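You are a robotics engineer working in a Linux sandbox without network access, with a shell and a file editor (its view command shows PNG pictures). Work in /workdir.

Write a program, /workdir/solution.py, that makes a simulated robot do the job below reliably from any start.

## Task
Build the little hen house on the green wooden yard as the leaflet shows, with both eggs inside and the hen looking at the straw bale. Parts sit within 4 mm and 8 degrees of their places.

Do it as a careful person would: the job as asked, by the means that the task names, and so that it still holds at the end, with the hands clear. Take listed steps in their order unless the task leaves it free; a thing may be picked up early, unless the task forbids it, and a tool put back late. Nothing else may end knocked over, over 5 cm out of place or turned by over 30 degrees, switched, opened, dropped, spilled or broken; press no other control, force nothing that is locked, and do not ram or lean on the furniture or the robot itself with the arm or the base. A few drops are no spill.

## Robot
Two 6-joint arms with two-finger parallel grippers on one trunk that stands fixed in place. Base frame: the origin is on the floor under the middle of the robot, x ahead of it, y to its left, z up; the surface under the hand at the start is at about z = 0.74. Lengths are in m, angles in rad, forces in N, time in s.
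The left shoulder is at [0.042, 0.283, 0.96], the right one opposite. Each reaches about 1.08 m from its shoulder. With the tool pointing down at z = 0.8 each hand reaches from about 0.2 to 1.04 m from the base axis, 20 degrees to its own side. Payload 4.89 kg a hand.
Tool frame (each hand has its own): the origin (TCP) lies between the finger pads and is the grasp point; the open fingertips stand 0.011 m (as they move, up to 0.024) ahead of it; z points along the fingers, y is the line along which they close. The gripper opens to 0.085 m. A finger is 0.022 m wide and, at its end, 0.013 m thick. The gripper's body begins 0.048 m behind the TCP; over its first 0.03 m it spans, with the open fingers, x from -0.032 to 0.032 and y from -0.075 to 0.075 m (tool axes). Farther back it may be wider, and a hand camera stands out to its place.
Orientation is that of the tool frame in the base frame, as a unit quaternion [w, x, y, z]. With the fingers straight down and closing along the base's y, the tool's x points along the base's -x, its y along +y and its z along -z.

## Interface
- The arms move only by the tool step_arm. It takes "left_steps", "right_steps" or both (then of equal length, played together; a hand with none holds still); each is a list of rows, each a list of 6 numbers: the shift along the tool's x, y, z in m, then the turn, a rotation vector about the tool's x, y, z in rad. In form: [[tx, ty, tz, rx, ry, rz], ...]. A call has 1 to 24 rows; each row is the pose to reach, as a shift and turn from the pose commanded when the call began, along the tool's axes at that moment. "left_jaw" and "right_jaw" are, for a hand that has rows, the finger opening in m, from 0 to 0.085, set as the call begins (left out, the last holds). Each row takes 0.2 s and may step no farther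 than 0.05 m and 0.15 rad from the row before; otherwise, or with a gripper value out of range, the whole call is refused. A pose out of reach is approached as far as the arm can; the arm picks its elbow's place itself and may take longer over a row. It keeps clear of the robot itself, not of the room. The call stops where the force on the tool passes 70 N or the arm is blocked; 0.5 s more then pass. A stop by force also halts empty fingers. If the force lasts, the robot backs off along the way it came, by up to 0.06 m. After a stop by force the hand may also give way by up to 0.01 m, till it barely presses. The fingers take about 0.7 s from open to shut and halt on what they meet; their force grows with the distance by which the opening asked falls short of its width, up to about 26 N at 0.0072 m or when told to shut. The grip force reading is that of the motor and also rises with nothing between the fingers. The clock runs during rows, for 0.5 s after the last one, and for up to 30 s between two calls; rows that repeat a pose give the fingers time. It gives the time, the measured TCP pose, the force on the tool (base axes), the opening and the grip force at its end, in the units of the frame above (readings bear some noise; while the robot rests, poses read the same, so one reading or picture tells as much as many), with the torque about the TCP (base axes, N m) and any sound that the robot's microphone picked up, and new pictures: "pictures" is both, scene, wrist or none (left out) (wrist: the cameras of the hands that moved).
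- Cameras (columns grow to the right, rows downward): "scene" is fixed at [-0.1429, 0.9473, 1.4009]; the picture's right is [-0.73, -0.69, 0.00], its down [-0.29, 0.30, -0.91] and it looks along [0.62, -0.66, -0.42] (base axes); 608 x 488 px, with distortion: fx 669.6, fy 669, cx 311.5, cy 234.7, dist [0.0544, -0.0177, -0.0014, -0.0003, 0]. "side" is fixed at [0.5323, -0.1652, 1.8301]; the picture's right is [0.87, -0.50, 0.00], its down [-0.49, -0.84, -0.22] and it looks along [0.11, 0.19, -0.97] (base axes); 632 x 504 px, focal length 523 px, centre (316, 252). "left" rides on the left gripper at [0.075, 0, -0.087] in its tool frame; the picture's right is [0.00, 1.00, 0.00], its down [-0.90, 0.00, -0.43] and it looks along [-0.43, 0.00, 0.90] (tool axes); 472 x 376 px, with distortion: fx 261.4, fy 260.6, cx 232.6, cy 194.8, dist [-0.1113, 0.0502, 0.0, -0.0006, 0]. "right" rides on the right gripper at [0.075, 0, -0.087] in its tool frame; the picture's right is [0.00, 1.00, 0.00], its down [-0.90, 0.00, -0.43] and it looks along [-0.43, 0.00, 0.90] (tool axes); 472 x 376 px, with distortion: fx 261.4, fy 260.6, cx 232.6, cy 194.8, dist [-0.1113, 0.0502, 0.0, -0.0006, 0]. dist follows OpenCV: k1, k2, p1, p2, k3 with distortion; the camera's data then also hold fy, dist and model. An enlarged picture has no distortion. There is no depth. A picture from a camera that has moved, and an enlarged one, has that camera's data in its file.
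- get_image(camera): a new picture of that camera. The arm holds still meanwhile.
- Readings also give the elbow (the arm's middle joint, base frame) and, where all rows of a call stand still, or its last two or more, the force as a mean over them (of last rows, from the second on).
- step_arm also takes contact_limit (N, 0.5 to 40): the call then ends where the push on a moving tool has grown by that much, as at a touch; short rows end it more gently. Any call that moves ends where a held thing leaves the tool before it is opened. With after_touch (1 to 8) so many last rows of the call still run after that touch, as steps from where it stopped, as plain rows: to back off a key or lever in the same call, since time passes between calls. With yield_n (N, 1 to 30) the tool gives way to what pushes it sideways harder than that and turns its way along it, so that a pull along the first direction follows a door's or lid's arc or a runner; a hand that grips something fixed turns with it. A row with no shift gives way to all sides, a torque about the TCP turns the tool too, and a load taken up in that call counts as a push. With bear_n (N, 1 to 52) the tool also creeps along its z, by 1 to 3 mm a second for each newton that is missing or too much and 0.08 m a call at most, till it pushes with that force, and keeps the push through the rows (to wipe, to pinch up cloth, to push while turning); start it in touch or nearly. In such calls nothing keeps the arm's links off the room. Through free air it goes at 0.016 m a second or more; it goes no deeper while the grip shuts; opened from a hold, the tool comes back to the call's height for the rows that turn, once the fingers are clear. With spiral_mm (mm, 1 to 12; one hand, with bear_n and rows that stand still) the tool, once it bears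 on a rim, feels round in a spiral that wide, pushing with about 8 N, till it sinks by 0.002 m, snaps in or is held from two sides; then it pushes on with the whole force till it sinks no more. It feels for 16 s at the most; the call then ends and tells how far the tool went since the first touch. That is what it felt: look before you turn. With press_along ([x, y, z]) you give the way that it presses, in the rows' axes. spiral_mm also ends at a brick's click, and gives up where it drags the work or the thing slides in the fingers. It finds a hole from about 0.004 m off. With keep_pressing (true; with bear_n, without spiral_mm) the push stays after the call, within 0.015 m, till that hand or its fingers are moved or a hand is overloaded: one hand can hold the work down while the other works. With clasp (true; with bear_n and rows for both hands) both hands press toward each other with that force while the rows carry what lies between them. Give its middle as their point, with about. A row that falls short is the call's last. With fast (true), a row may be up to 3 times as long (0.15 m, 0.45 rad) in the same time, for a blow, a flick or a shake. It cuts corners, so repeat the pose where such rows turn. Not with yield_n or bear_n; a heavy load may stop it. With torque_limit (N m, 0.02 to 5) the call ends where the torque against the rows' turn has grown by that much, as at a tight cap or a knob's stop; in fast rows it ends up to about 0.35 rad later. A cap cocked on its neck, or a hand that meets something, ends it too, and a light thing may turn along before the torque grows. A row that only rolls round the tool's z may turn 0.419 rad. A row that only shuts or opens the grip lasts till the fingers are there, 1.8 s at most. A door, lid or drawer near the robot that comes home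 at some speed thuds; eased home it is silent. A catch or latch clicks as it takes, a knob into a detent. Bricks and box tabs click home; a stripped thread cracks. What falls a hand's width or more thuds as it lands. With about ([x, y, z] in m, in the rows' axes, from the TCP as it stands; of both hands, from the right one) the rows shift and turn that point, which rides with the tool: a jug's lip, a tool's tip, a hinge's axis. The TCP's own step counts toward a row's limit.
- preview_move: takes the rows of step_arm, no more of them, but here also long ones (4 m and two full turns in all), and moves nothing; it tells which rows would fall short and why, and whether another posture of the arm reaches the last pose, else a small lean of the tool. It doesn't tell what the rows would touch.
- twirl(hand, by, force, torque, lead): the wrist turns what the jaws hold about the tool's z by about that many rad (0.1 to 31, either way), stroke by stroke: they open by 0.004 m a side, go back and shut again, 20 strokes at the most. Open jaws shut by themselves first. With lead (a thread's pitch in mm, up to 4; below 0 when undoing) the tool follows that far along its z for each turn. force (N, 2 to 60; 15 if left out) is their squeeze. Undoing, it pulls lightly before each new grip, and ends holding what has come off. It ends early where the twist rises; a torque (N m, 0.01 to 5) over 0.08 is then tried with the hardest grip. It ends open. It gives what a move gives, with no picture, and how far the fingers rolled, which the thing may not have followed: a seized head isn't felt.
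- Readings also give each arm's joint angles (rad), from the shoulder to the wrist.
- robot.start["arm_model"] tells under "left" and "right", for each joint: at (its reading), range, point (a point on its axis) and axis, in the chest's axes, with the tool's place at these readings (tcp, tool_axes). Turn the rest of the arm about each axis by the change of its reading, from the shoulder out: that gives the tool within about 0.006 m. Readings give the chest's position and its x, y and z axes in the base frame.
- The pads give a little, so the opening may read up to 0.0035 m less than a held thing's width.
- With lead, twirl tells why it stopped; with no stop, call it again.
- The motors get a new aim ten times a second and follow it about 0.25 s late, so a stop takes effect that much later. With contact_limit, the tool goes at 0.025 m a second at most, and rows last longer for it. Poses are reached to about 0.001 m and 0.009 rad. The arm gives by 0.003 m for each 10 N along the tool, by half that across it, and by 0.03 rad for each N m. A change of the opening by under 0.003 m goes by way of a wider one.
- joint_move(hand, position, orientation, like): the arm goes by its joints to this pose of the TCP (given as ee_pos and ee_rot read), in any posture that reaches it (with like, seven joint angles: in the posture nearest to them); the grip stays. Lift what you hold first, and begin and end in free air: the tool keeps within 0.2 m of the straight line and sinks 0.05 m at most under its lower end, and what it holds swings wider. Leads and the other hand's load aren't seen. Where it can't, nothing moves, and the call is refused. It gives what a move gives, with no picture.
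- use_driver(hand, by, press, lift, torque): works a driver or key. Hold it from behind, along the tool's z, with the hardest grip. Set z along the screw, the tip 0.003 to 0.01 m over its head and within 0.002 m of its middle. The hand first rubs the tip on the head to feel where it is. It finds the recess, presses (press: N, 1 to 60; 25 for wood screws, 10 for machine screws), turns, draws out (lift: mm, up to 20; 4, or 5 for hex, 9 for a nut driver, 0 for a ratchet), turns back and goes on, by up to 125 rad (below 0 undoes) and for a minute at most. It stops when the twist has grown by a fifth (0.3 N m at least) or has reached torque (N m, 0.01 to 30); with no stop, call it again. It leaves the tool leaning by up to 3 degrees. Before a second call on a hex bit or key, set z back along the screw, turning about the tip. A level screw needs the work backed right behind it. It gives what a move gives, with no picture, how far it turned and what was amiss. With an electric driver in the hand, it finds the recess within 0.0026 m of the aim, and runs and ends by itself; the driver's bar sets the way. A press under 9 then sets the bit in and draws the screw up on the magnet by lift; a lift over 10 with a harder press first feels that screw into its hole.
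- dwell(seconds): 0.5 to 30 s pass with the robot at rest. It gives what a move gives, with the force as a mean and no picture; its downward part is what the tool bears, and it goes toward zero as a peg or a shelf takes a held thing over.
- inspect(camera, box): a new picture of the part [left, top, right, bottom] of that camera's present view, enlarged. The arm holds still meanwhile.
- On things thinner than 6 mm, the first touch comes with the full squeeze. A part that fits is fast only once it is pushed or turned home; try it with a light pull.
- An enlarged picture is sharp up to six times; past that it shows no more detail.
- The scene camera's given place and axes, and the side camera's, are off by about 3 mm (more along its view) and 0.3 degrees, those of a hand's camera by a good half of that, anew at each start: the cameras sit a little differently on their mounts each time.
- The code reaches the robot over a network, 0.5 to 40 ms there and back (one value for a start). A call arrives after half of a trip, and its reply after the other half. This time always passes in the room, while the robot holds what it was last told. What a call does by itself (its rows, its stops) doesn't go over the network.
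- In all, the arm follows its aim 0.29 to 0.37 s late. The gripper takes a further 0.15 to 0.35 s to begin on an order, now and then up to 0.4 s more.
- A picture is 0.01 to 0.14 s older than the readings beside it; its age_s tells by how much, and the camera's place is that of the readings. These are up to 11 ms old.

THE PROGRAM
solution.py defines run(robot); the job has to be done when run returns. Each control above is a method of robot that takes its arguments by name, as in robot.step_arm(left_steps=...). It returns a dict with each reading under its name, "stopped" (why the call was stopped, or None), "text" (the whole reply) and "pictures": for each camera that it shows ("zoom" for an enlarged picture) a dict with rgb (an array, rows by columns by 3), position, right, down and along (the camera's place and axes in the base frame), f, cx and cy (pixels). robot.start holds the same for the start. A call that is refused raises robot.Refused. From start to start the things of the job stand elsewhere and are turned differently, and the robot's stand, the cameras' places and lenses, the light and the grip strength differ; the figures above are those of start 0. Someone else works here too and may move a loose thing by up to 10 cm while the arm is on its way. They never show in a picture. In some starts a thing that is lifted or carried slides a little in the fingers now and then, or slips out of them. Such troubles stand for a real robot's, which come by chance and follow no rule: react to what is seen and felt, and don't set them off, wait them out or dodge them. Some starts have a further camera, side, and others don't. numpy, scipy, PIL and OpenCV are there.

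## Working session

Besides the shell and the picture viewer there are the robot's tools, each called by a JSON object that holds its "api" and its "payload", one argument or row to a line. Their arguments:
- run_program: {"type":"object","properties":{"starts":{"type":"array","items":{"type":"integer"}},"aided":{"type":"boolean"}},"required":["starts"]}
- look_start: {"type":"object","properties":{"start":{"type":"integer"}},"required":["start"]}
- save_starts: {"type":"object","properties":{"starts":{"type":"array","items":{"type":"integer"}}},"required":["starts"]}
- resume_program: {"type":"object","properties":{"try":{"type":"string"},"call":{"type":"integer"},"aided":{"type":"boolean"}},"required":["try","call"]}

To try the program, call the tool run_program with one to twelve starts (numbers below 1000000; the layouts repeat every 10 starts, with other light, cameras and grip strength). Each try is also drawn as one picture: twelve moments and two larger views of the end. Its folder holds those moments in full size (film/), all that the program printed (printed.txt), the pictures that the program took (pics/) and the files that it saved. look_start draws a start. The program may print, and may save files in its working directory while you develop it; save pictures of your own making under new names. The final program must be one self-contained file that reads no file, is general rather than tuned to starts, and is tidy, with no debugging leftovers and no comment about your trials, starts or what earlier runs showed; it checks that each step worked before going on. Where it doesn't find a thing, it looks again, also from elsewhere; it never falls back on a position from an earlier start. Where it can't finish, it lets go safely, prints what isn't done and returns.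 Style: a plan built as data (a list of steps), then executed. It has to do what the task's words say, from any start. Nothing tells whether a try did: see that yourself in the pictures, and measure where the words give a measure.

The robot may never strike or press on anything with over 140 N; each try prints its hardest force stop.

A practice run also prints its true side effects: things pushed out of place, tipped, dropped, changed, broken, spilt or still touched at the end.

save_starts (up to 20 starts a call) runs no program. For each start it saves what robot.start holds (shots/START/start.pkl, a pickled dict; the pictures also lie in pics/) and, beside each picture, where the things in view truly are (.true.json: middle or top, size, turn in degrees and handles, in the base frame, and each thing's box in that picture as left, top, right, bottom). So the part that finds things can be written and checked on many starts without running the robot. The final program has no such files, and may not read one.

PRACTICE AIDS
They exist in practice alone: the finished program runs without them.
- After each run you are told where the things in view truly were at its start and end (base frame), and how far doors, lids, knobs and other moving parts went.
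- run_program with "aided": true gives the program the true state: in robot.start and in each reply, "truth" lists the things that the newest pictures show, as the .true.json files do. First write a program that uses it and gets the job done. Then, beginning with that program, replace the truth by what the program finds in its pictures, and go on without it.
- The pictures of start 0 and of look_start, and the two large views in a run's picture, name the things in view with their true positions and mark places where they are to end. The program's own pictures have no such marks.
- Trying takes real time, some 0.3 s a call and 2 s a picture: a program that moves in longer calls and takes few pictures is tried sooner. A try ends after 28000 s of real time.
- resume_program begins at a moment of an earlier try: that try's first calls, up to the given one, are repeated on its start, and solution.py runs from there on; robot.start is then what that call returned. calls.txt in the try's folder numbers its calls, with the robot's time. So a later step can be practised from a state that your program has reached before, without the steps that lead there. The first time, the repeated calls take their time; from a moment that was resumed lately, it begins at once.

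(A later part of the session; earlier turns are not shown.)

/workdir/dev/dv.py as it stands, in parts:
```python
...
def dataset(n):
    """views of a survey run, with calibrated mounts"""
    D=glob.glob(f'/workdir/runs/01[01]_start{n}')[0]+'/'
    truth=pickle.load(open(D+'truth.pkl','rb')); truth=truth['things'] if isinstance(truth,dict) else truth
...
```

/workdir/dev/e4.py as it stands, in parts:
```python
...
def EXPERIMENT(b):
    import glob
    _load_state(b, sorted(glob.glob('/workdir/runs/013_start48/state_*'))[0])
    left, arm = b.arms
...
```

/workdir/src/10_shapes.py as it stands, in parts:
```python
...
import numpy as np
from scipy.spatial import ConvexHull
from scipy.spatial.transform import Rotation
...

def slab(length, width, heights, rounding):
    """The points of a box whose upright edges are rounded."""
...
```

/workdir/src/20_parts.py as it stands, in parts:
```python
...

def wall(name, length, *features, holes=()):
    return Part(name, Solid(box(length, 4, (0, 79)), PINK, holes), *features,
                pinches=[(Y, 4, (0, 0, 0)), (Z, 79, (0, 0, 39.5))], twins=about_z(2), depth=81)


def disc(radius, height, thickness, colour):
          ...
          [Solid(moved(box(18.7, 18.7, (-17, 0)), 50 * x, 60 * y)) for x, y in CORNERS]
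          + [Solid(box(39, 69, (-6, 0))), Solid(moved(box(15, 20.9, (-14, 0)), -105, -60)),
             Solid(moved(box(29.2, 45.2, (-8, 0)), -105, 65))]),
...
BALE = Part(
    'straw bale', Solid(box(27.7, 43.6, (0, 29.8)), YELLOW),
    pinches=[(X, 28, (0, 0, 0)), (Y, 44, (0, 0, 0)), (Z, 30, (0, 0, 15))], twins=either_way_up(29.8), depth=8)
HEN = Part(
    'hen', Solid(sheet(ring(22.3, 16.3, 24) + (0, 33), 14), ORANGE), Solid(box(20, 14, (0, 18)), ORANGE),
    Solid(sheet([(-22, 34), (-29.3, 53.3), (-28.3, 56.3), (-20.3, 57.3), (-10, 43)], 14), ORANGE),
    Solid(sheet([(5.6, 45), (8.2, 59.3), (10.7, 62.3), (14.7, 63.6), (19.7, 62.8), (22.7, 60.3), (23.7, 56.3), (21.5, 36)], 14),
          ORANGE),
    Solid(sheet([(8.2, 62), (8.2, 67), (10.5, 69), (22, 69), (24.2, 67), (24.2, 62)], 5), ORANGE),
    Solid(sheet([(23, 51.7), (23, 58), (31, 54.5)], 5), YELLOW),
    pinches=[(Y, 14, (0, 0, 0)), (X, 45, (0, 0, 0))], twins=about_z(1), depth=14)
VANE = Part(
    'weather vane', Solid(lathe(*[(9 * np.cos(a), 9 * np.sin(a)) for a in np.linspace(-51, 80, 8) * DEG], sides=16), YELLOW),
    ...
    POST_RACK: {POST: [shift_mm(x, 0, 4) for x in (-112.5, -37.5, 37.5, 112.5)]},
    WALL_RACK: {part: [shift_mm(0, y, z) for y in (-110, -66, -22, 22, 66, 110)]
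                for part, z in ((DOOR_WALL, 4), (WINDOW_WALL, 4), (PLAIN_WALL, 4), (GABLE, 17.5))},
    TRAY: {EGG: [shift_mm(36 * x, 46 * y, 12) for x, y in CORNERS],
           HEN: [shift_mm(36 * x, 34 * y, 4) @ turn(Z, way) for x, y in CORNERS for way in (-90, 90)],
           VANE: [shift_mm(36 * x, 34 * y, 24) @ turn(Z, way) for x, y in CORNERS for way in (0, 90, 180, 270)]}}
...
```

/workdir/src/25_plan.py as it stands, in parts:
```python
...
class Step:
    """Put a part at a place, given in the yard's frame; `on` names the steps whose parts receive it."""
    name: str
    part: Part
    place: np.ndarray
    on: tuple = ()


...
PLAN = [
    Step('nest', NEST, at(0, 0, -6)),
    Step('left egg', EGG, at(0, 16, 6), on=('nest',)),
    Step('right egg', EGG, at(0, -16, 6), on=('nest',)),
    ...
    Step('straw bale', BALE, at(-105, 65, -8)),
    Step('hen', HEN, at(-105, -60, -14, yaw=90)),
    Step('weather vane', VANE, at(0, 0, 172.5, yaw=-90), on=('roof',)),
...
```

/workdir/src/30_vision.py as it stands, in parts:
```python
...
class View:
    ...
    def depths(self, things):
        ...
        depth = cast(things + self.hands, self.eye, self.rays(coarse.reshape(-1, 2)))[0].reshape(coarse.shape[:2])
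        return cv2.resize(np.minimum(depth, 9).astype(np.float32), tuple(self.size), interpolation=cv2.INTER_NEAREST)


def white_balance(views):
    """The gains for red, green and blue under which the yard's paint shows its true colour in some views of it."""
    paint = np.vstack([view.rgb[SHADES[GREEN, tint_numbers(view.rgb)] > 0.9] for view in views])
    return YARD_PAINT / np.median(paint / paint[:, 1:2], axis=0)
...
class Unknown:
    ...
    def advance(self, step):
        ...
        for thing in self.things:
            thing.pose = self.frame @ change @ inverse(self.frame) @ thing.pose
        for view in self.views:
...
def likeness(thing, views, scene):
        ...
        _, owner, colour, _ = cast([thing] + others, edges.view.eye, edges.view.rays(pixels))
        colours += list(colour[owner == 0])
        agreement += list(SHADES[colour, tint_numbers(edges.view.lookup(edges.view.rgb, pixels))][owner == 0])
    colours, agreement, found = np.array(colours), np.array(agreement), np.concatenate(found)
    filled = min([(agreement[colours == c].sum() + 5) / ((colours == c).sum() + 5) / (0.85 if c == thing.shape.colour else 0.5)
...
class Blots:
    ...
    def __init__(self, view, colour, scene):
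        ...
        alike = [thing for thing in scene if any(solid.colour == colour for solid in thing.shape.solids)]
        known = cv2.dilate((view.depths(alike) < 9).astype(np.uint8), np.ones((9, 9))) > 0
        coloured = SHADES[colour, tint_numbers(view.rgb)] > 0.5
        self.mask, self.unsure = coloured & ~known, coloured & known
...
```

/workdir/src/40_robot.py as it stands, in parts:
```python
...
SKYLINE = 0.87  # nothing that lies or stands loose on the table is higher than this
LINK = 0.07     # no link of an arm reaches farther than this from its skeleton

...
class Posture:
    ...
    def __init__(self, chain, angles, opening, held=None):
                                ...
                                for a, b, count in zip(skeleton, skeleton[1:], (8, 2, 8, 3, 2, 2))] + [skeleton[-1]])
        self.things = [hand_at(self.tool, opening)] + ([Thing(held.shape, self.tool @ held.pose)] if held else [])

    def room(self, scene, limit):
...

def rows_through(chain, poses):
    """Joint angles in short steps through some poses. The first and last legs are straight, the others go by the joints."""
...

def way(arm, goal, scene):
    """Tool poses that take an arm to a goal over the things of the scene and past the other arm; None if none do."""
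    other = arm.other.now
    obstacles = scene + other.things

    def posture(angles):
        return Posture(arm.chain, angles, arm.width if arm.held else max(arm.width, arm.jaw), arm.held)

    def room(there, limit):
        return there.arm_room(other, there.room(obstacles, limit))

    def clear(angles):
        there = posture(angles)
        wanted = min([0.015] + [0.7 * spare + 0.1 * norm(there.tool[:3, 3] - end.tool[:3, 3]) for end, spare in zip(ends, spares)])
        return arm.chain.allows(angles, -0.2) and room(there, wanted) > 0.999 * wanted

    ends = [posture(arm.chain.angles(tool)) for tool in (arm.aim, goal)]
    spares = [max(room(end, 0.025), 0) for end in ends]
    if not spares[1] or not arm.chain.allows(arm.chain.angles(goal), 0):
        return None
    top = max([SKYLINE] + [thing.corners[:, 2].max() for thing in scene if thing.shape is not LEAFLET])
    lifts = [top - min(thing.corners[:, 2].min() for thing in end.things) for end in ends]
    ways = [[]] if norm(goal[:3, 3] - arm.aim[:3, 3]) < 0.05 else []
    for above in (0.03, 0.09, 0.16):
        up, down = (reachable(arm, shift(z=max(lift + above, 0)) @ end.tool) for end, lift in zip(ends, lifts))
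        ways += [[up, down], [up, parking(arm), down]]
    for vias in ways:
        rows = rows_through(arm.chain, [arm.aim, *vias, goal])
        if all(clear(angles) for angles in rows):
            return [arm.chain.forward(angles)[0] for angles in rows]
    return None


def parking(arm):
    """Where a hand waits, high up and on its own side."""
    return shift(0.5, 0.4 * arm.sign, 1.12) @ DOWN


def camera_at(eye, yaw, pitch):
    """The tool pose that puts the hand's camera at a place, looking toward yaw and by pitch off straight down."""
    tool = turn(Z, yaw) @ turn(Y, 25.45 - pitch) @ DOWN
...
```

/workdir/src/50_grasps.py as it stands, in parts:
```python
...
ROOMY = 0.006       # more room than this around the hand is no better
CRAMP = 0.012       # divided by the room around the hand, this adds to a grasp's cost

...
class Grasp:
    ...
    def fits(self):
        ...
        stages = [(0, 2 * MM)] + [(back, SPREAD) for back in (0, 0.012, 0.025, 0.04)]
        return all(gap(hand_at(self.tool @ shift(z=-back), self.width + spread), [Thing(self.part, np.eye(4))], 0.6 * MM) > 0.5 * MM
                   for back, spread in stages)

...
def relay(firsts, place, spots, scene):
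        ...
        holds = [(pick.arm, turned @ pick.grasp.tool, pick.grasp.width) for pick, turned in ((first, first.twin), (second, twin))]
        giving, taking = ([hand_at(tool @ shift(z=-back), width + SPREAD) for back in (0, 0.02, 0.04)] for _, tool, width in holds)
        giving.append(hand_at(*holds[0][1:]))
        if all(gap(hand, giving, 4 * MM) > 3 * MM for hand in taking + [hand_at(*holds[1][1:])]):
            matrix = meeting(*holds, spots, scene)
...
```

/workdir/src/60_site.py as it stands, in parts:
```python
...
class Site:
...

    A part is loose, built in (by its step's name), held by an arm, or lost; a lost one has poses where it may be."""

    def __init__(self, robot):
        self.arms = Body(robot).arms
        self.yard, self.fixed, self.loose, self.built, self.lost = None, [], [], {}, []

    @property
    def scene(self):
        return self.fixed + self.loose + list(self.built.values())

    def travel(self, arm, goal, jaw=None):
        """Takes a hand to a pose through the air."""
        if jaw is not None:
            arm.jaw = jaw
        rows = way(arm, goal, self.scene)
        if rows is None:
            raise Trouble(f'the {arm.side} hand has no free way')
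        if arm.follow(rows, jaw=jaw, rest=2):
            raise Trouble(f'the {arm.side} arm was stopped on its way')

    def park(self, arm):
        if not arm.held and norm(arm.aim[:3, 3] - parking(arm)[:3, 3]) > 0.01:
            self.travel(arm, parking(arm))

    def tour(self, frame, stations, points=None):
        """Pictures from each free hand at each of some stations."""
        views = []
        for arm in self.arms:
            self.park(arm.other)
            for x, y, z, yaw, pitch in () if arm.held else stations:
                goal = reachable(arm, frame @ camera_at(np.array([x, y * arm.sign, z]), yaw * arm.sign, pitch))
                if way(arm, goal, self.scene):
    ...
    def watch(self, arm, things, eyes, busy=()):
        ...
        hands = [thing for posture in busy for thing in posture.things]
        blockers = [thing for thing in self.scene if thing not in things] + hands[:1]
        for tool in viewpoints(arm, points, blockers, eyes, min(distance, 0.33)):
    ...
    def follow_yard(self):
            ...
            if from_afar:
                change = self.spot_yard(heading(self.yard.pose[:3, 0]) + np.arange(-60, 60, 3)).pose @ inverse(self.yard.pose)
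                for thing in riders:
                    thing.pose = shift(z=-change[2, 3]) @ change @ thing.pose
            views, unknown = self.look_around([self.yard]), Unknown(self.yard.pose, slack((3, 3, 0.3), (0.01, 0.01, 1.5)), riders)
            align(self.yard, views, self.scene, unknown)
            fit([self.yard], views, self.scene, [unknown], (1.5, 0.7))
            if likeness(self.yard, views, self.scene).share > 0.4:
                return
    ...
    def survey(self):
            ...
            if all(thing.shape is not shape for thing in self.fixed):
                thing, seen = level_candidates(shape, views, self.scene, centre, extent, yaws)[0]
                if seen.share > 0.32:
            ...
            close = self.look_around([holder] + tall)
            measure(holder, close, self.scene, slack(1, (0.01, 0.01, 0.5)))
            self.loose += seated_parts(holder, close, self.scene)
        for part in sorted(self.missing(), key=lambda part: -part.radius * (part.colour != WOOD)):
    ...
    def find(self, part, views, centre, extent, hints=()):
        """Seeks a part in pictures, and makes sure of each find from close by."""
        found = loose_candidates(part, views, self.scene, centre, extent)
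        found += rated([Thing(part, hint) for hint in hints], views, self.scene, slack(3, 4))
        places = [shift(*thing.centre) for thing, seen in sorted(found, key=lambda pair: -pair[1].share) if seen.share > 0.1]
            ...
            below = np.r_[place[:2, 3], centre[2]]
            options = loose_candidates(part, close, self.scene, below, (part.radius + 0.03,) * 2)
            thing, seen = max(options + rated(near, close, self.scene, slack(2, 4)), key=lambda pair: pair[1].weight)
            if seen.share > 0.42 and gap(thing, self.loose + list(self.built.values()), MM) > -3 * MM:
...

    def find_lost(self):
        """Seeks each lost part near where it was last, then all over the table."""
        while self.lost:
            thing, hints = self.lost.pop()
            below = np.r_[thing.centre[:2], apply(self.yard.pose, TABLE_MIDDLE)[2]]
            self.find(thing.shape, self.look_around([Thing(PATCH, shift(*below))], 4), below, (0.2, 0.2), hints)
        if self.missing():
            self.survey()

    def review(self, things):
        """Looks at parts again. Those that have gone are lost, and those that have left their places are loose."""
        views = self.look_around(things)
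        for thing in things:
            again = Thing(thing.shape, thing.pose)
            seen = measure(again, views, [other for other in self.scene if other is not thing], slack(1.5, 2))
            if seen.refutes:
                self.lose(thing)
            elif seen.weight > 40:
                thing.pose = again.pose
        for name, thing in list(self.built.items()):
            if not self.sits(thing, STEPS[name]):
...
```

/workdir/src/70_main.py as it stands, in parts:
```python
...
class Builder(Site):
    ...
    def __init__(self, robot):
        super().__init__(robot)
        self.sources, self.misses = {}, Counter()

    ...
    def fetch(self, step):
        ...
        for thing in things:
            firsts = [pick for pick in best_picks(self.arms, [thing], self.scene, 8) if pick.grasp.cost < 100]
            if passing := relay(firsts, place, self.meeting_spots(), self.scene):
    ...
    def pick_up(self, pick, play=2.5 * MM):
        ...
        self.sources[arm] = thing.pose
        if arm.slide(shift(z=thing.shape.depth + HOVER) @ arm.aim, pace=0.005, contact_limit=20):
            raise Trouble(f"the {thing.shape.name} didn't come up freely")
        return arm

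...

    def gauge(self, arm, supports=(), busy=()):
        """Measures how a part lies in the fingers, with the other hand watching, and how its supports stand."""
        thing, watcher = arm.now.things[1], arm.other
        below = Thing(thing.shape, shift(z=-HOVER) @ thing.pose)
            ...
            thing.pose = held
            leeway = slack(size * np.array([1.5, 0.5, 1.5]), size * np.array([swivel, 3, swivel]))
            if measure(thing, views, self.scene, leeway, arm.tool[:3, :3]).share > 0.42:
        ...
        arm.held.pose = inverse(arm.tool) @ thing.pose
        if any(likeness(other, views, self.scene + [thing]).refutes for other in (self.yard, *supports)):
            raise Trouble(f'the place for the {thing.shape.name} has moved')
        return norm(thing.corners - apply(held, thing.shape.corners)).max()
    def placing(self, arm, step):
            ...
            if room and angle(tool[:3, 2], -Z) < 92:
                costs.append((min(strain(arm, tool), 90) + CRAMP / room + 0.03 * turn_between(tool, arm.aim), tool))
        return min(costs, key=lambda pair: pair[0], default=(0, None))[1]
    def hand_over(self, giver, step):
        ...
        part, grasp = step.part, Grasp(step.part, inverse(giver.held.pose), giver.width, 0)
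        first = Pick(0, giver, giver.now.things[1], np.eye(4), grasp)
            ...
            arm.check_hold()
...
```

```bash
cd /workdir; cp -r src /tmp/src_013; cat > /tmp/p.py <<'E'
exec(open('/workdir/dev/ed.py').read())
# ---- shapes and parts
sub('10','''def slab(''','''def cushion(length, width, height, rounding):
    """The points of a box whose edges are all rounded."""
    ball = lathe(*[(rounding * np.cos(a), rounding * np.sin(a)) for a in np.linspace(-90, 90, 7) * DEG], sides=12)
    return np.vstack([ball + corner for corner in box(length - 2 * rounding, width - 2 * rounding, (rounding, height - rounding))])


def slab(''')
sub('20',"Solid(box(27.7, 43.6, (0, 29.8)), YELLOW)","Solid(cushion(28, 44, 30, 2.1), YELLOW)")
sub('20',"either_way_up(29.8)","either_way_up(30)")
s=open(F('20')).read(); a=s.index("HEN = Part("); b=s.index("VANE = Part(")
s=s[:a]+'''HEN = Part(
    'hen', Solid(sheet(ring(22.4, 16.4, 24) + (0, 32.2), 13.2), ORANGE), Solid(box(19, 13.6, (0.3, 18)), ORANGE),
    Solid(sheet([(-22.5, 33.8), (-29.7, 53.2), (-29, 55.6), (-20.3, 56.5), (-10.4, 41.5)], 13), ORANGE),
    Solid(sheet([(5.8, 44), (7.7, 56.6), (10.4, 61.5), (14.8, 63.2), (19.6, 61.7), (23.2, 58.5), (23, 54), (21, 38)], 13), ORANGE),
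    Solid(sheet([(8.3, 61), (8.3, 65.8), (10.6, 68.2), (22.2, 68.2), (24.4, 65.8), (24.4, 61)], 4.2), ORANGE),
    Solid(sheet([(23, 53), (23, 58), (31.4, 54.7)], 5), YELLOW),
    pinches=[(Y, 14, (0, 0, 0)), (X, 45, (0, 0, 0))], twins=about_z(1), depth=12)
'''+s[b:]; open(F('20'),'w').write(s)
sub('25',"at(-105, -60, -14, yaw=90)","at(-105, -60, -12, yaw=90)")
sub('20',"box(15, 20.9, (-14, 0))","box(15, 20.9, (-12, 0))")
sub('20',"HEN: [shift_mm(36 * x, 34 * y, 4)","HEN: [shift_mm(36 * x, 34 * y, 5)")
redef('20','wall','''
def wall(name, length, *features, holes=()):
    return Part(name, Solid(box(length, 4, (0, 79)), PINK, holes), *features, depth=81,
                pinches=[(Y, 4, (0, 0, 0)), (Z, 79, (0, 0, 39.5))], twins=about_z(2) if features else either_way_up(79))
''')
sub('20','''{part: [shift_mm(0, y, z) for y in (-110, -66, -22, 22, 66, 110)]
                for part, z in ((DOOR_WALL, 4), (WINDOW_WALL, 4), (PLAIN_WALL, 4), (GABLE, 17.5))},''',
'''{GABLE: [shift_mm(0, y, 17.5) for y in range(-110, 111, 44)],
                **{part: [shift_mm(0, y, 3.5) @ turn(X, lean) for y in range(-110, 111, 44) for lean in (-3.5, 0, 3.5)]
                   for part in (DOOR_WALL, WINDOW_WALL, PLAIN_WALL)}},''')
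redef('20','gripper','''
def gripper(opening, padding):
    """The hand in its tool frame, for an opening in whole mm. All that lies behind the fingers is thickened by a padding."""
    pad, tip = opening / 2, tip_depth(opening * MM) / MM

    def padded(points, across):
        return np.vstack([moved(points, *corner) for corner in box(2 * padding, across, 2 * padding)])

    def side(width, *outline):
        return np.array([(x, y, z) for x in (-width / 2, width / 2) for y, z in outline])

    finger = side(22, (pad, tip), (pad + 7.5, tip), (pad + 13.5, tip - 6), (pad + 13.5, tip - 40), (pad, tip - 40))
    links = [side(30, (pad + 1, tip - 40), (pad + 15, tip - 38), (pad + 33, tip - 47), (pad + 33, tip - 57), (pad + 3, tip - 57)),
             side(39, (pad + 2.5, tip - 46), (pad + 16, tip - 46), (21, -84), (7, -84)),
             side(26, (62, -35), (76, -35), (71, -95), (40, -92), (40, -78))]
    body = [box(60, 46, (-102, -48)) + box(64, 84, (-102, -78)), lathe((39, -102), (39, -170), sides=12),
            box((-57, -30), 36, (-124, -84)),
            box((62, 99), 36, (-118, -91)) + box((75, 90), 36, (-91, -84)) + box((35, 40), 12, (-128, -116))]
    halves = [finger] + [padded(link, (0, padding)) for link in links]
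    return Shape(*[Solid(half * (1, sign, 1)) for half in halves for sign in (-1, 1)],
                 *[Solid(padded(points, 2 * padding)) for points in body])
''')
redef('20','hand_at','''
def hand_at(tool, opening, padding=0):
    return Thing(gripper(int(np.clip(round(opening / MM), 0, 85)), padding), tool)
''')
sub('25','''    """Put a part at a place, given in the yard's frame; `on` names the steps whose parts receive it."""
    name: str
    part: Part
    place: np.ndarray
    on: tuple = ()
''','''    """Put a part at a place, given in the yard's frame.

    `on` names the steps whose parts receive it, `under` the step whose part shuts it away from sight."""
    name: str
    part: Part
    place: np.ndarray
    on: tuple = ()
    under: str = ''
''')
sub('25',"at(0, 0, -6)),","at(0, 0, -6), under='ceiling frame'),")
sub('25',"on=('nest',)),","on=('nest',), under='ceiling frame'),",0)
# ---- vision
sub('30',"thing.pose = self.frame @ change @ inverse(self.frame) @ thing.pose","thing.pose = squared(self.frame @ change @ inverse(self.frame) @ thing.pose)")
redef('30','seated_parts','''
def seated_parts(holder, views, scene, stock):
    """Which parts of a stock stand in a holder's slots. They hide each other, so each slot is judged again with the others filled."""
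    seats = [(part, holder.pose @ seat) for part, seats in SEATS[holder.shape].items() for seat in seats]
    slots = distinct([shift(*seat[:2, 3]) for _, seat in seats], 20 * MM, 1, len(seats))
    ratings = [[] for _ in slots]
    for index in 2 * list(range(len(slots))):
        others = scene + [rating[0][0] for k, rating in enumerate(ratings) if rating and k != index]
        options = [Thing(part, seat) for part, seat in seats if norm((seat - slots[index])[:2, 3]) < 20 * MM]
        ratings[index] = [pair for pair in rated(options, views, others, slack((1.2, 1.2, 0.6), 1.2)) if pair[1].share > 0.35]
    best = [[next(((thing, seen.weight + 1) for thing, seen in rating if thing.shape is part), (None, 0)) for part in stock]
            for rating in ratings]
    chosen = linear_sum_assignment(np.array([[weight for _, weight in row] for row in best]), maximize=True)
    return [best[slot][index][0] for slot, index in zip(*chosen) if best[slot][index][0]]
''')
sub('10','from scipy.spatial import','from scipy.optimize import linear_sum_assignment\nfrom scipy.spatial import')
sub('30','''        known = cv2.dilate((view.depths(alike) < 9).astype(np.uint8), np.ones((9, 9))) > 0
''','''        holders = [thing for thing in alike if thing.shape in SEATS]
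        known, on_holder = view.covered([thing for thing in alike if thing not in holders]), view.covered(holders)
        if on_holder.any():
            brightness = view.rgb.sum(2)
            known |= on_holder & (brightness < 1.35 * np.median(brightness[on_holder & ~known], initial=0))
'''.replace(", initial=0","").replace("on_holder.any()","(on_holder & ~known).any()"))
sub('30','''interpolation=cv2.INTER_NEAREST)
''','''interpolation=cv2.INTER_NEAREST)

    def covered(self, things):
        """The pixels on or next to the given things and the hands."""
        return cv2.dilate((self.depths(things) < 9).astype(np.uint8), np.ones((9, 9))) > 0
''')
# ---- robot
sub('40','''LINK = 0.07 ''','''PADDING = 7     # mm that the bulk of a hand keeps off things, over and above what its fingers keep
LINK = 0.07 ''')
sub('40','''        self.things = [hand_at(self.tool, opening)] + ([Thing(held.shape, self.tool @ held.pose)] if held else [])
''','''        self.load = [Thing(held.shape, self.tool @ held.pose)] if held else []
        self.opening, self.things = opening, [hand_at(self.tool, opening, PADDING)] + self.load

    @property
    def hand(self):
        return hand_at(self.tool, self.opening)

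    @property
    def lowest(self):
        return min(thing.corners[:, 2].min() for thing in self.things)
''')
redef('40','rise','''
    def get_clear(self, scene):
        """Draws the hand off things that it stands close to: up if it holds a part, else back along the fingers or up."""
        for _ in range(6):
            goals = [shift(z=0.025) @ self.aim] + [self.aim @ shift(z=-0.025)] * (not self.held)
            options = [posture for goal in goals if (posture := self.posture(goal, self.width, self.held, ease=0))]
            if self.now.room(scene, 0.01) > 2 * MM or not options:
                return
            self.slide(max(options[::-1], key=lambda posture: max(posture.room(scene, 0.02), 0)).tool, pace=0.005, contact_limit=15)
''')
redef('40','rows_through','''
def straight_rows(chain, poses):
    """Joint angles in short steps along straight lines through some poses, with a rest at each."""
    rows = []
    for start, end in zip(poses, poses[1:]):
        twist = difference(end, start)
        shares = np.linspace(0, 1, int(max(norm(twist[:3]) / 0.02, norm(twist[3:]) / 0.1)) + 2)[1:]
        if norm(twist) > 1e-4:
            rows += [chain.angles(nudged(start, twist * share)) for share in (*shares, 1)]
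    return rows


def joint_rows(chain, poses):
    """Joint angles in short, even steps through some poses, with a rest at each."""
    rows = []
    for start, end in zip(poses, poses[1:]):
        one, other = chain.angles(start), chain.angles(end)
        tools = [chain.forward(angles)[0] for angles in np.linspace(one, other, 13)]
        steps = np.array([difference(a, b) for a, b in zip(tools, tools[1:])])
        count = int(12 * max(norm(steps[:, :3]).max() / 0.04, norm(steps[:, 3:]).max() / 0.13)) + 1
        rows += [*np.linspace(one, other, count + 1)[1:], other, other]
    return rows
''')
redef('40','way','''
def way(arm, goal, scene):
    """Postures that take an arm to a goal over the things of the scene and past the other arm; None if none do."""
    other, chain = arm.other.now, arm.chain
    obstacles = scene + other.things

    def posture(angles):
        return Posture(chain, angles, arm.width if arm.held else max(arm.width, arm.jaw), arm.held)

    def room(there, limit):
        return there.arm_room(other, there.room(obstacles, limit))

    def clear(angles):
        there = posture(angles)
        wanted = min([0.012] + [0.7 * spare + 0.08 * norm(there.tool[:3, 3] - end.tool[:3, 3]) for end, spare in zip(ends, spares)])
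        return chain.allows(angles, -0.2) and room(there, wanted) > 0.999 * wanted

    def climb(end, height):
        """Poses from an end of the way up to a height, after a step aside if there is no room straight above."""
        for aside in [(0, 0), *ring(0.04, sides=8), *ring(0.08, sides=8)]:
            beside = shift(*aside) @ end.tool
            poses = [end.tool, beside, reachable(arm, shift(z=max(height - end.lowest, 0)) @ beside)]
            if all(map(clear, straight_rows(chain, poses))):
                return poses
        return None

    def routes():
        if norm(goal[:3, 3] - arm.aim[:3, 3]) < 0.05:
            yield joint_rows(chain, [arm.aim, goal])
        top = max([SKYLINE] + [thing.corners[:, 2].max() for thing in scene if thing.shape is not LEAFLET])
        for height in sorted({SKYLINE + 0.02, top + 0.02, top + 0.08, top + 0.15}):
            if (up := climb(ends[0], height)) and (down := climb(ends[1], height)):
                for vias in [[]] + [[parking(arm)]] * (height > top):
                    aloft = joint_rows(chain, [up[-1], *vias, down[-1]])
                    yield straight_rows(chain, up) + aloft + straight_rows(chain, down[::-1])

    ends = [posture(chain.angles(tool)) for tool in (arm.aim, goal)]
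    spares = [max(room(end, 0.025), 0) for end in ends]
    if not spares[1] or not chain.allows(chain.angles(goal), 0):
        return None
    return next((list(map(posture, rows)) for rows in routes() if all(map(clear, rows))), None)
''')
# ---- grasps
sub('50',"CRAMP = 0.012 ","CRAMP = 0.018 ")
sub('50','''        return all(gap(hand_at(self.tool @ shift(z=-back), self.width + spread), [Thing(self.part, np.eye(4))], 0.6 * MM) > 0.5 * MM
                   for back, spread in stages)''','''        hands = (hand_at(self.tool @ shift(z=-back), self.width + spread, PADDING // 2) for back, spread in stages)
        return all(gap(hand, [Thing(self.part, np.eye(4))], 0.6 * MM) > 0.5 * MM for hand in hands)''')
sub('50','''        giving, taking = ([hand_at(tool @ shift(z=-back), width + SPREAD) for back in (0, 0.02, 0.04)] for _, tool, width in holds)
        giving.append(hand_at(*holds[0][1:]))
        if all(gap(hand, giving, 4 * MM) > 3 * MM for hand in taking + [hand_at(*holds[1][1:])]):''','''        giving, taking = ([hand_at(tool @ shift(z=-back), width + spread, padding)
                           for back, spread in ((0, 0), (0, SPREAD), (0.02, SPREAD), (0.04, SPREAD))]
                          for (_, tool, width), padding in zip(holds, (0, PADDING)))
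        if all(gap(hand, giving, 4 * MM) > 3 * MM for hand in taking):''')
# ---- site
sub('60',"self.yard, self.fixed, self.loose, self.built, self.lost = None, [], [], {}, []","self.yard, self.fixed, self.loose, self.built, self.lost, self.unseen = None, [], [], {}, [], set()")
sub('60','''    A part is loose, built in (by its step's name), held by an arm, or lost; a lost one has poses where it may be."""''',
'''    A part is loose, built in (by its step's name), held by an arm, or lost; a lost one has poses where it may be.
    `unseen` names the steps whose parts were built in and can since be seen neither there nor elsewhere."""''')
redef('60','travel','''
    @property
    def sight(self):
        """All that may show in a picture."""
        return self.scene + [thing for arm in self.arms for thing in arm.now.load]

    def travel(self, arm, goal, jaw=None):
        """Takes a hand to a pose through the air; it feels its way on the last stretch, down among the things."""
        if jaw is not None:
            arm.jaw = jaw
        postures = way(arm, goal, self.scene)
        if postures is None:
            raise Trouble(f'the {arm.side} hand has no free way')
        tools = [posture.tool for posture in postures]
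        aloft = max([1] + [index + 1 for index, posture in enumerate(postures) if posture.lowest > SKYLINE])
        if arm.follow(tools[:aloft], jaw=jaw, rest=1) or tools[aloft:] and arm.follow(tools[aloft:], contact_limit=15):
            if arm.held:
                arm.check_hold()
            raise Trouble(f'the {arm.side} arm was stopped on its way')
''')
redef('60','park','''
    def park(self, arm):
        """Takes a hand out of the way; one that holds a part stays low over the table, beside the yard."""
        goals = [parking(arm)]
        if arm.held:
            spots = apply(self.yard.pose, [(-0.05, y * arm.sign, 0) for y in (0.3, 0.24)])
            goals = [shift(*(spot - arm.now.load[0].centre)[:2], SKYLINE + 0.03 - arm.now.lowest) @ arm.aim for spot in spots]
            goals = [goal for goal in goals if way(arm, goal, self.scene)]
        if goals and norm(arm.aim[:3, 3] - goals[0][:3, 3]) > 0.01:
            self.travel(arm, goals[0])
''')
sub('60',"blockers = [thing for thing in self.scene if thing not in things] + hands[:1]","""blockers = [thing for thing in self.scene if thing not in things] + [arm.other.now.hand] + arm.other.now.load""")
sub('60','''                change = self.spot_yard(heading(self.yard.pose[:3, 0]) + np.arange(-60, 60, 3)).pose @ inverse(self.yard.pose)
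                for thing in riders:
                    thing.pose = shift(z=-change[2, 3]) @ change @ thing.pose''','''                twist = difference(self.spot_yard(heading(self.yard.pose[:3, 0]) + np.arange(-60, 60, 3)).pose, self.yard.pose)
                Unknown(shift(*self.yard.pose[:3, 3]), None, riders).advance(twist * (1, 1, 0, 0, 0, 1))''')
sub('60','''            align(self.yard, views, self.scene, unknown)
            fit([self.yard], views, self.scene, [unknown], (1.5, 0.7))
            if likeness(self.yard, views, self.scene).share > 0.4:''','''            align(self.yard, views, self.sight, unknown)
            fit([self.yard], views, self.sight, [unknown], (1.5, 0.7))
            if likeness(self.yard, views, self.sight).share > 0.35:''')
sub('60',"level_candidates(shape, views, self.scene,","level_candidates(shape, views, self.sight,")
sub('60','''            measure(holder, close, self.scene, slack(1, (0.01, 0.01, 0.5)))
            self.loose += seated_parts(holder, close, self.scene)''','''            measure(holder, close, self.sight, slack(1, (0.01, 0.01, 0.5)))
            self.loose += seated_parts(holder, close, self.sight, self.missing())''')
sub('60',"loose_candidates(part, views, self.scene,","loose_candidates(part, views, self.sight,")
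sub('60',"for hint in hints], views, self.scene,","for hint in hints], views, self.sight,")
sub('60',"loose_candidates(part, close, self.scene,","loose_candidates(part, close, self.sight,")
sub('60',"rated(near, close, self.scene,","rated(near, close, self.sight,")
redef('60','find_lost','''
    def find_lost(self):
        """Seeks each lost part near where it was last, then all over the table."""
        while self.lost:
            thing, hints = self.lost.pop()
            below = np.r_[thing.centre[:2], apply(self.yard.pose, TABLE_MIDDLE)[2]]
            self.find(thing.shape, self.look_around([Thing(PATCH, shift(*below))], 4), below, (0.2, 0.2), hints)
        if self.missing():
            self.survey()
        for step, thing in itertools.product(PLAN, list(self.loose)):
            if step.name not in self.built and thing.shape is step.part and self.sits(thing, step):
                self.loose.remove(thing)
                self.built[step.name] = thing

    def checked(self, thing, views):
        """A part measured anew, as it was if the pictures say little, or None if they show that it is gone."""
        again = Thing(thing.shape, thing.pose)
        seen = measure(again, views, [other for other in self.sight if other is not thing], slack(1.5, 2))
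        return None if seen.refutes else again if seen.weight > 40 else thing
''')
redef('60','review','''
    def review(self):
        """Looks at the house again, and from close by at any part in doubt. A part that has gone is sought."""
        steps = [step for step in PLAN if step.name in self.built and step.under not in self.built and step.name not in self.unseen]
        views = self.look_around([self.built[step.name] for step in steps]) if steps else []
        for step in reversed(steps):
            thing = self.built[step.name]
            again = self.checked(thing, views)
            if not again or not self.sits(again, step):
                again = self.checked(thing, self.look_around([thing]))
            if again:
                thing.pose = again.pose
                if not self.sits(thing, step):
                    self.loose.append(self.built.pop(step.name))
                continue
            self.lose(thing)
            self.find_lost()
            if step.part in self.missing() and step.name not in self.built:
                self.built[step.name] = thing
                self.unseen.add(step.name)
''')
# ---- main
sub('70',"self.sources, self.misses = {}, Counter()","self.sources, self.troubles, self.misses = {}, Counter(), Counter()")
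sub('70','''        for thing in things:
            for pick in best_picks(self.arms, [thing, place], self.scene, 1):''','''        holds = functools.partial(grasps, whim=10 * self.troubles[step])
        for thing in things:
            for pick in best_picks(self.arms, [thing, place], self.scene, 1, holds):''')
sub('70',"best_picks(self.arms, [thing], self.scene, 8) if","best_picks(self.arms, [thing], self.scene, 8, holds) if")
redef('50','grasps','''
def grasps(thing, whim=0):
    """The ways to hold a part; those on round solids are turned to close level, as the part lies.

    Their costs are raised at random by up to a whim, so that a second try need not repeat the first."""
    flat, rounds = grasp_stock(thing.shape)
    up = thing.pose[2, :3]
    level = turn(Z, heading(up) + 90 if abs(up[2]) < 0.95 else -heading(thing.pose[:3, 0]))
    every = flat + [replace(grasp, tool=level @ grasp.tool) for grasp in rounds]
    return [replace(grasp, cost=grasp.cost + DICE.uniform(0, min(whim, 30))) for grasp in every] if whim else every
''')
sub('70','''        if arm.slide(shift(z=thing.shape.depth + HOVER) @ arm.aim, pace=0.005, contact_limit=20):
''','''        if arm.slide(shift(z=thing.shape.depth + HOVER) @ arm.aim, pace=0.005, contact_limit=20):
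            arm.check_hold()
''')
sub('70',"arm.now.things[1]","arm.now.load[0]",0)
sub('70',"giver.now.things[1]","giver.now.load[0]",0)
sub('70',"giver.now.things[:1]","[giver.now.hand]")
sub('70','''        if any(likeness(other, views, self.scene + [thing]).refutes for other in (self.yard, *supports)):
            raise''','''        if wary and any(likeness(other, views, self.scene + [thing]).refutes for other in (self.yard, *supports)):
            raise''')
sub('70','''    def gauge(self, arm, supports=(), busy=()):
        """Measures how a part lies in the fingers, with the other hand watching, and how its supports stand."""''',
'''    def gauge(self, arm, supports=(), busy=(), wary=False):
        """Measures how a part lies in the fingers, with the other hand watching, and how its supports stand.

        Tells how far the part was from where it was thought to be."""''')
sub('70',"np.array([swivel, 3, swivel])","np.array([swivel, 2, swivel])")
sub('70','''            if self.gauge(arm, [self.built[name] for name in step.on], [posture for posture in busy if posture]) > 4 * MM:''',
'''            if self.gauge(arm, [self.built[name] for name in step.on], list(filter(None, busy)), not self.troubles[step]) > 4 * MM:''')
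sub('70',"+ 0.03 * turn_between(tool, arm.aim), tool))","+ 0.1 * turn_between(tool, arm.aim), tool))")
sub('70','''            arm.slide(shift(z=-distance) @ arm.aim, pace, contact_limit=force)
            arm.check_hold()
''','''            touched = arm.slide(shift(z=-distance) @ arm.aim, pace, contact_limit=force)
            arm.check_hold()
            return touched
''')
sub('70','''        lower(HOVER - 2.5 * MM, 3 * MM, 3)
        for feel in (False, False, True) if height() < depth + 4 * MM else ():''','''        blocked = lower(HOVER - 2.5 * MM, 3 * MM, 3) and height() > depth + 4 * MM
        for feel in () if blocked else (False, False, True):''')
sub('70','''            lowest = min(other.corners[:, 2].min() for other in arm.now.things)
            above = shift(*spot - np.r_[thing.centre[:2], lowest - 0.03]) @ arm.aim''','''            above = shift(*spot - np.r_[thing.centre[:2], arm.now.lowest - 0.03]) @ arm.aim''')
sub('70',"arm.rise(self.scene)","arm.get_clear(self.scene)")
sub('70','''        if self.built:
            self.review(list(self.built.values()))
        self.find_lost()
''','''        if self.lost or not self.loose:
            self.find_lost()
        self.review()
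        self.find_lost()
'''.replace("        if self.lost or not self.loose:\n            self.find_lost()\n        self.review()\n        self.find_lost()\n","        self.find_lost()\n        self.review()\n"))
sub('70','''        troubles, settled = Counter(), False
        while max(troubles.values(), default=0) < 12:''','''        settled = False
        while max(self.troubles.values(), default=0) < 10:''')
sub('70',"                troubles[step] += 1","                self.troubles[step] += 1")
sub('70',"self.review(list(self.built.values()))","self.review()")
sub('70','''        print(f'Not done: {", ".join(left)}.' if left else 'The hen house is built.')''','''        print(f'Not done: {", ".join(left)}.' if left else 'All parts have been put in.')
        if self.unseen:
            print(f'No longer to be seen: {", ".join(sorted(self.unseen))}.')''')
E
python3 /tmp/p.py && dev/b.sh final; cat > /tmp/a.py <<'E'
exec(open('/workdir/dev/dv.py').read())
for run in ['44','46','48']:
    th,sc,vs=load_ov(glob.glob(f'runs/013_start{run}/ov/00?_WALL_RACK.pkl')[0]); t0=time.process_time()
    print([(t.shape.name[:4],round(angle(t.pose[:3,2],Z),1)) for t in sorted(seated_parts(th[0],vs,[s for s in sc if s.shape is not WALL_RACK]+th,[s.part for s in PLAN]),key=lambda t:t.centre[1])],time.process_time()-t0)
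E
python3 /tmp/a.py
```

```text
1949 solution.py
[('wind', np.float64(2.5)), ('door', np.float64(2.2)), ('wind', np.float64(3.0)), ('plai', np.float64(1.9)), ('gabl', np.float64(0.1))] 34.496925659
[('wind', np.float64(2.3)), ('door', np.float64(2.4)), ('wind', np.float64(2.9)), ('plai', np.float64(1.9)), ('gabl', np.float64(0.0))] 34.145033805
[('wind', np.float64(2.4)), ('door', np.float64(2.8)), ('wind', np.float64(2.6)), ('plai', np.float64(1.8)), ('gabl', np.float64(0.1))] 34.858978518
```

```bash
cd /workdir; cat > /tmp/a.py <<'E'
exec(open('/workdir/dev/dv.py').read())
th,sc,vs=load_ov(glob.glob(f'runs/013_start44/ov/00?_WALL_RACK.pkl')[0]); h=th[0]
mk=lambda s,y,z,l=0: Thing(s,h.pose@shift_mm(0,y,z)@turn(X,l))
others=[s for s in sc if s.shape is not WALL_RACK]+[h,mk(GABLE,110,17.5),mk(PLAIN_WALL,22,3.5,2),mk(WINDOW_WALL,-22,3.5,3),mk(DOOR_WALL,-66,3.5,2),mk(WINDOW_WALL,-110,3.5,2)]
g=mk(GABLE,66,17.5); print(measure(g,vs,others,slack((1.2,1.2,.6),1.2)))
ims=[]
for v in vs:
    print(likeness(g,[v],others))
    px=DICE.uniform((0,0),v.size-1,(60000,2)); _,o,c,_=cast([g]+others,v.eye,v.rays(px))
    for col in (YELLOW,GREY):
        m=(o==0)&(c==col); rgb=v.lookup(v.rgb,px[m])
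        if m.any(): print(col,m.sum(),SHADES[col,tint_numbers(rgb)].mean().round(2),np.median(rgb,0))
E
python3 /tmp/a.py
```

```text
Likeness(share=np.float64(0.17608248685202105), weight=np.float64(-205.70472685598457))
Likeness(share=np.float64(0.45787198596368656), weight=np.float64(72.46401424247895))
5 903 0.83 [0.7  0.59 0.21]
2 33 0.03 [0.43 0.34 0.3 ]
Likeness(share=np.float64(0.22939562526980248), weight=np.float64(-3.605674299114053))
5 103 0.55 [0.65 0.53 0.24]
Likeness(share=np.float64(0.3280156222907891), weight=np.float64(-3.1684972198603325))
5 2374 0.89 [0.59 0.46 0.09]
2 132 0.0 [0.59 0.53 0.41]
```

```bash
cd /workdir; cat > /tmp/p.py <<'E'
exec(open('/workdir/dev/ed.py').read())
sub('30','''        colours += list(colour[owner == 0])
        agreement += list(SHADES[colour, tint_numbers(edges.view.lookup(edges.view.rgb, pixels))][owner == 0])
''','''        counted = (owner == 0) & (colour != ANY)
        main = SHADES[thing.shape.colour, tint_numbers(edges.view.lookup(edges.view.rgb, pixels))]
        colours += list(colour[counted])
        agreement += list(np.where(colour == thing.shape.colour, main, 1 - main)[counted])
''')
sub('20',"for lean in (-3.5, 0, 3.5)]","for lean in (-3, 3)]")
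redef('30','seated_parts','''
def seated_parts(holder, views, scene, stock):
    """Which parts of a stock stand in a holder's slots. They hide each other, so each slot is judged again with the others filled."""
    seats = [Thing(part, holder.pose @ seat) for part, seats in SEATS[holder.shape].items() for seat in seats]
    slots = distinct([shift(*seat.pose[:2, 3]) for seat in seats], 20 * MM, 1, len(seats))
    options = [[seat for seat in seats if norm((seat.pose - slot)[:2, 3]) < 20 * MM] for slot in slots]
    ratings = [[] for _ in slots]
    for index in 2 * list(range(len(slots))):
        others = scene + [rating[0][0] for k, rating in enumerate(ratings) if rating and k != index]
        every = rated(options[index], views, others, slack((1.2, 1.2, 0.6), 1.4))
        options[index] = [thing for thing, seen in every if seen.share > 0.03][:5]
        ratings[index] = [(thing, seen.weight + 1) for thing, seen in every if seen.share > 0.35]
    best = [[next((pair for pair in rating if pair[0].shape is part), (None, 0)) for part in stock] for rating in ratings]
    chosen = linear_sum_assignment(np.array([[weight for _, weight in row] for row in best]), maximize=True)
    return [best[slot][index][0] for slot, index in zip(*chosen) if best[slot][index][0]]
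''')
E
python3 /tmp/p.py; cat > /tmp/a.py <<'E'
exec(open('/workdir/dev/dv.py').read())
cv2.setNumThreads(1)
for run,k in [('44','WALL_RACK'),('46','WALL_RACK'),('41','WALL_RACK'),('42','TRAY'),('50','TRAY')]:
    th,sc,vs=load_ov(glob.glob(f'runs/013_start{run}/ov/00?_{k}.pkl')[0]); t0=time.process_time()
    print([(t.shape.name[:4],round(float(angle(t.pose[:3,2],Z)),1)) for t in sorted(seated_parts(th[0],vs,[s for s in sc if s.shape is not th[0].shape]+th,[s.part for s in PLAN]),key=lambda t:t.centre[1])],time.process_time()-t0)
E
OMP_NUM_THREADS=1 python3 /tmp/a.py; cat > dev/t11.py <<'E'
# plans every step offline from a saved state; prints picks, rooms and CPU
exec(open('/workdir/dev/dv.py').read())
cv2.setNumThreads(1)
D='/workdir/runs/'+sys.argv[1]; b=restore(D,int(sorted(glob.glob(D+'/state_*'))[0][-8:-4]))
for a in b.arms: put(a,parking(a),OPEN)
for step in PLAN:
    t0=time.process_time(); place=Thing(step.part,b.place(step))
    things=sorted((t for t in b.loose if t.shape is step.part),key=lambda t:norm(t.centre-place.centre))
    if not things: print(step.name,'missing'); b.built[step.name]=place; continue
    if len(sys.argv)>2 and not any(k in step.name for k in sys.argv[2:]): b.loose.remove(things[0]); b.built[step.name]=place; continue
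    picks=next((p for t in things if (p:=best_picks(b.arms,[t,place],b.scene,1))),None); t1=time.process_time()
    if not picks: print(step.name,'NO DIRECT PICK %.0fs'%(t1-t0)); b.loose.remove(things[0]); b.built[step.name]=place; continue
    p=picks[0]; a=p.arm; a.jaw=p.grasp.width+SPREAD; put(a,a.aim,a.jaw); w1=way(a,p.tool@shift(z=-STANDOFF),b.scene)
    b.loose.remove(p.thing); r0=elbow_room(a,p.tool,p.grasp.width,step.part.depth+HOVER,b.scene); a.held=Thing(step.part,inverse(p.twin@p.grasp.tool)); up=shift(z=step.part.depth+HOVER); put(a,up@p.tool,p.grasp.width)
    tool=b.placing(a,step); w2=way(a,up@tool,b.scene); r1=elbow_room(a,tool,p.grasp.width,step.part.depth+HOVER,b.scene)
    a.held=None; b.built[step.name]=place; put(a,tool@shift(z=-STANDOFF),a.jaw); w3=way(a,parking(a),b.scene); put(a,parking(a),OPEN)
    print('%-16s %s cost %.0f(%.0f) w %.0f tip %s %s -> %s room %.1f %.1f ways %s cpu %.0f+%.0f'%(step.name,a.side[0],p.cost,p.grasp.cost,p.grasp.width/MM,(apply(p.grasp.tool,(0,0,tip_depth(p.grasp.width)))/MM).round(),tell(p.tool),tell(tool),r0/MM,r1/MM,[len(w or []) for w in (w1,w2,w3)],t1-t0,time.process_time()-t1))
E
OMP_NUM_THREADS=1 python3 dev/t11.py 013_start46
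```

```text
[('wind', 1.7), ('door', 2.7), ('wind', 2.3), ('plai', 2.2), ('gabl', 0.1), ('gabl', 0.2)] 12.82752194
[('wind', 2.5), ('door', 2.2), ('wind', 2.5), ('plai', 1.8), ('gabl', 0.2), ('gabl', 0.1)] 13.613317778999999
[('wind', 2.4), ('door', 2.7), ('wind', 2.0), ('plai', 2.1), ('gabl', 0.2), ('gabl', 0.3)] 12.455898044000001
[('hen', 1.1), ('egg', 0.8), ('egg', 0.2)] 5.462417111999997
[('hen', 1.2), ('egg', 0.2), ('egg', 0.9)] 5.730259916999998
nest             l cost 88(29) w 68 tip [-1.  0. 13.] lean  8> -84 cam  150 -> lean 15>  -0 cam  180 room 6.0 3.8 ways [25, 24, 19] cpu 8+1
left egg         r cost 94(44) w 25 tip [ 0. -0. 11.] lean  0> 124 cam -150 -> lean  0> -97 cam -150 room 4.0 2.5 ways [15, 24, 24] cpu 5+1
right egg        r cost 93(44) w 25 tip [ 0. -0. 11.] lean  0> 170 cam  -90 -> lean  0> -97 cam  -90 room 4.0 2.5 ways [19, 23, 23] cpu 5+1
back left post   l cost 66(21) w 18 tip [ 0.  0. 54.] lean  0>  25 cam -179 -> lean  0> -97 cam  180 room 6.0 6.0 ways [15, 19, 17] cpu 1+1
back right post  l cost 69(21) w 18 tip [ 0.  0. 54.] lean  0>  59 cam -180 -> lean  0> -97 cam  180 room 6.0 6.0 ways [17, 22, 20] cpu 0+1
front left post  l cost 61(21) w 18 tip [ 0.  0. 54.] lean  0>  80 cam -179 -> lean  0> -97 cam  180 room 6.0 6.0 ways [13, 19, 15] cpu 0+1
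front right post l cost 61(21) w 18 tip [ 0.  0. 54.] lean  0>  76 cam -180 -> lean  0> -97 cam  180 room 6.0 6.0 ways [12, 22, 19] cpu 0+1
back wall        r cost 69(18) w 4 tip [ 0.  0. 50.] lean  2>  87 cam  180 -> lean  0> -97 cam  -90 room 6.0 6.0 ways [17, 20, 23] cpu 3+1
left wall        r cost 68(18) w 4 tip [ 0.  0. 50.] lean  3>  85 cam -180 -> lean  0> -97 cam  180 room 6.0 6.0 ways [16, 18, 24] cpu 2+1
right wall       r cost 66(15) w 4 tip [ 0.  0. 42.] lean  2>  88 cam -180 -> lean  0> -97 cam  180 room 2.7 6.0 ways [15, 16, 20] cpu 0+1
front wall       r cost 70(23) w 4 tip [ 0.  0. 56.] lean  2>  86 cam  180 -> lean  0> -97 cam  -90 room 6.0 6.0 ways [16, 20, 20] cpu 2+1
ceiling frame    l cost 93(51) w 28 tip [48. -0.  4.] lean  0> -42 cam  107 -> lean  0> -97 cam   90 room 3.1 6.0 ways [17, 22, 15] cpu 5+1Traceback (most recent call last):
  File "/workdir/dev/t11.py", line 16, in <module>
    a.held=None; b.built[step.name]=place; put(a,tool@shift(z=-STANDOFF),a.jaw); w3=way(a,parking(a),b.scene); put(a,parking(a),OPEN)
                                                                                    ~~~^^^^^^^^^^^^^^^^^^^^^^
  File "/workdir/src/40_robot.py", line 285, in way
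    return next((list(map(posture, rows)) for rows in routes() if all(map(clear, rows))), None)
  File "/workdir/src/40_robot.py", line 285, in <genexpr>
    return next((list(map(posture, rows)) for rows in routes() if all(map(clear, rows))), None)
                                                      ~~~~~~^^
  File "/workdir/src/40_robot.py", line 277, in routes
    for vias in [[]] + [[parking(arm)]] * (height > top):
                       ~~~~~~~~~~~~~~~~~^~~~~~~~~~~~~~~~
TypeError: can't multiply sequence by non-int of type 'numpy.bool'
```

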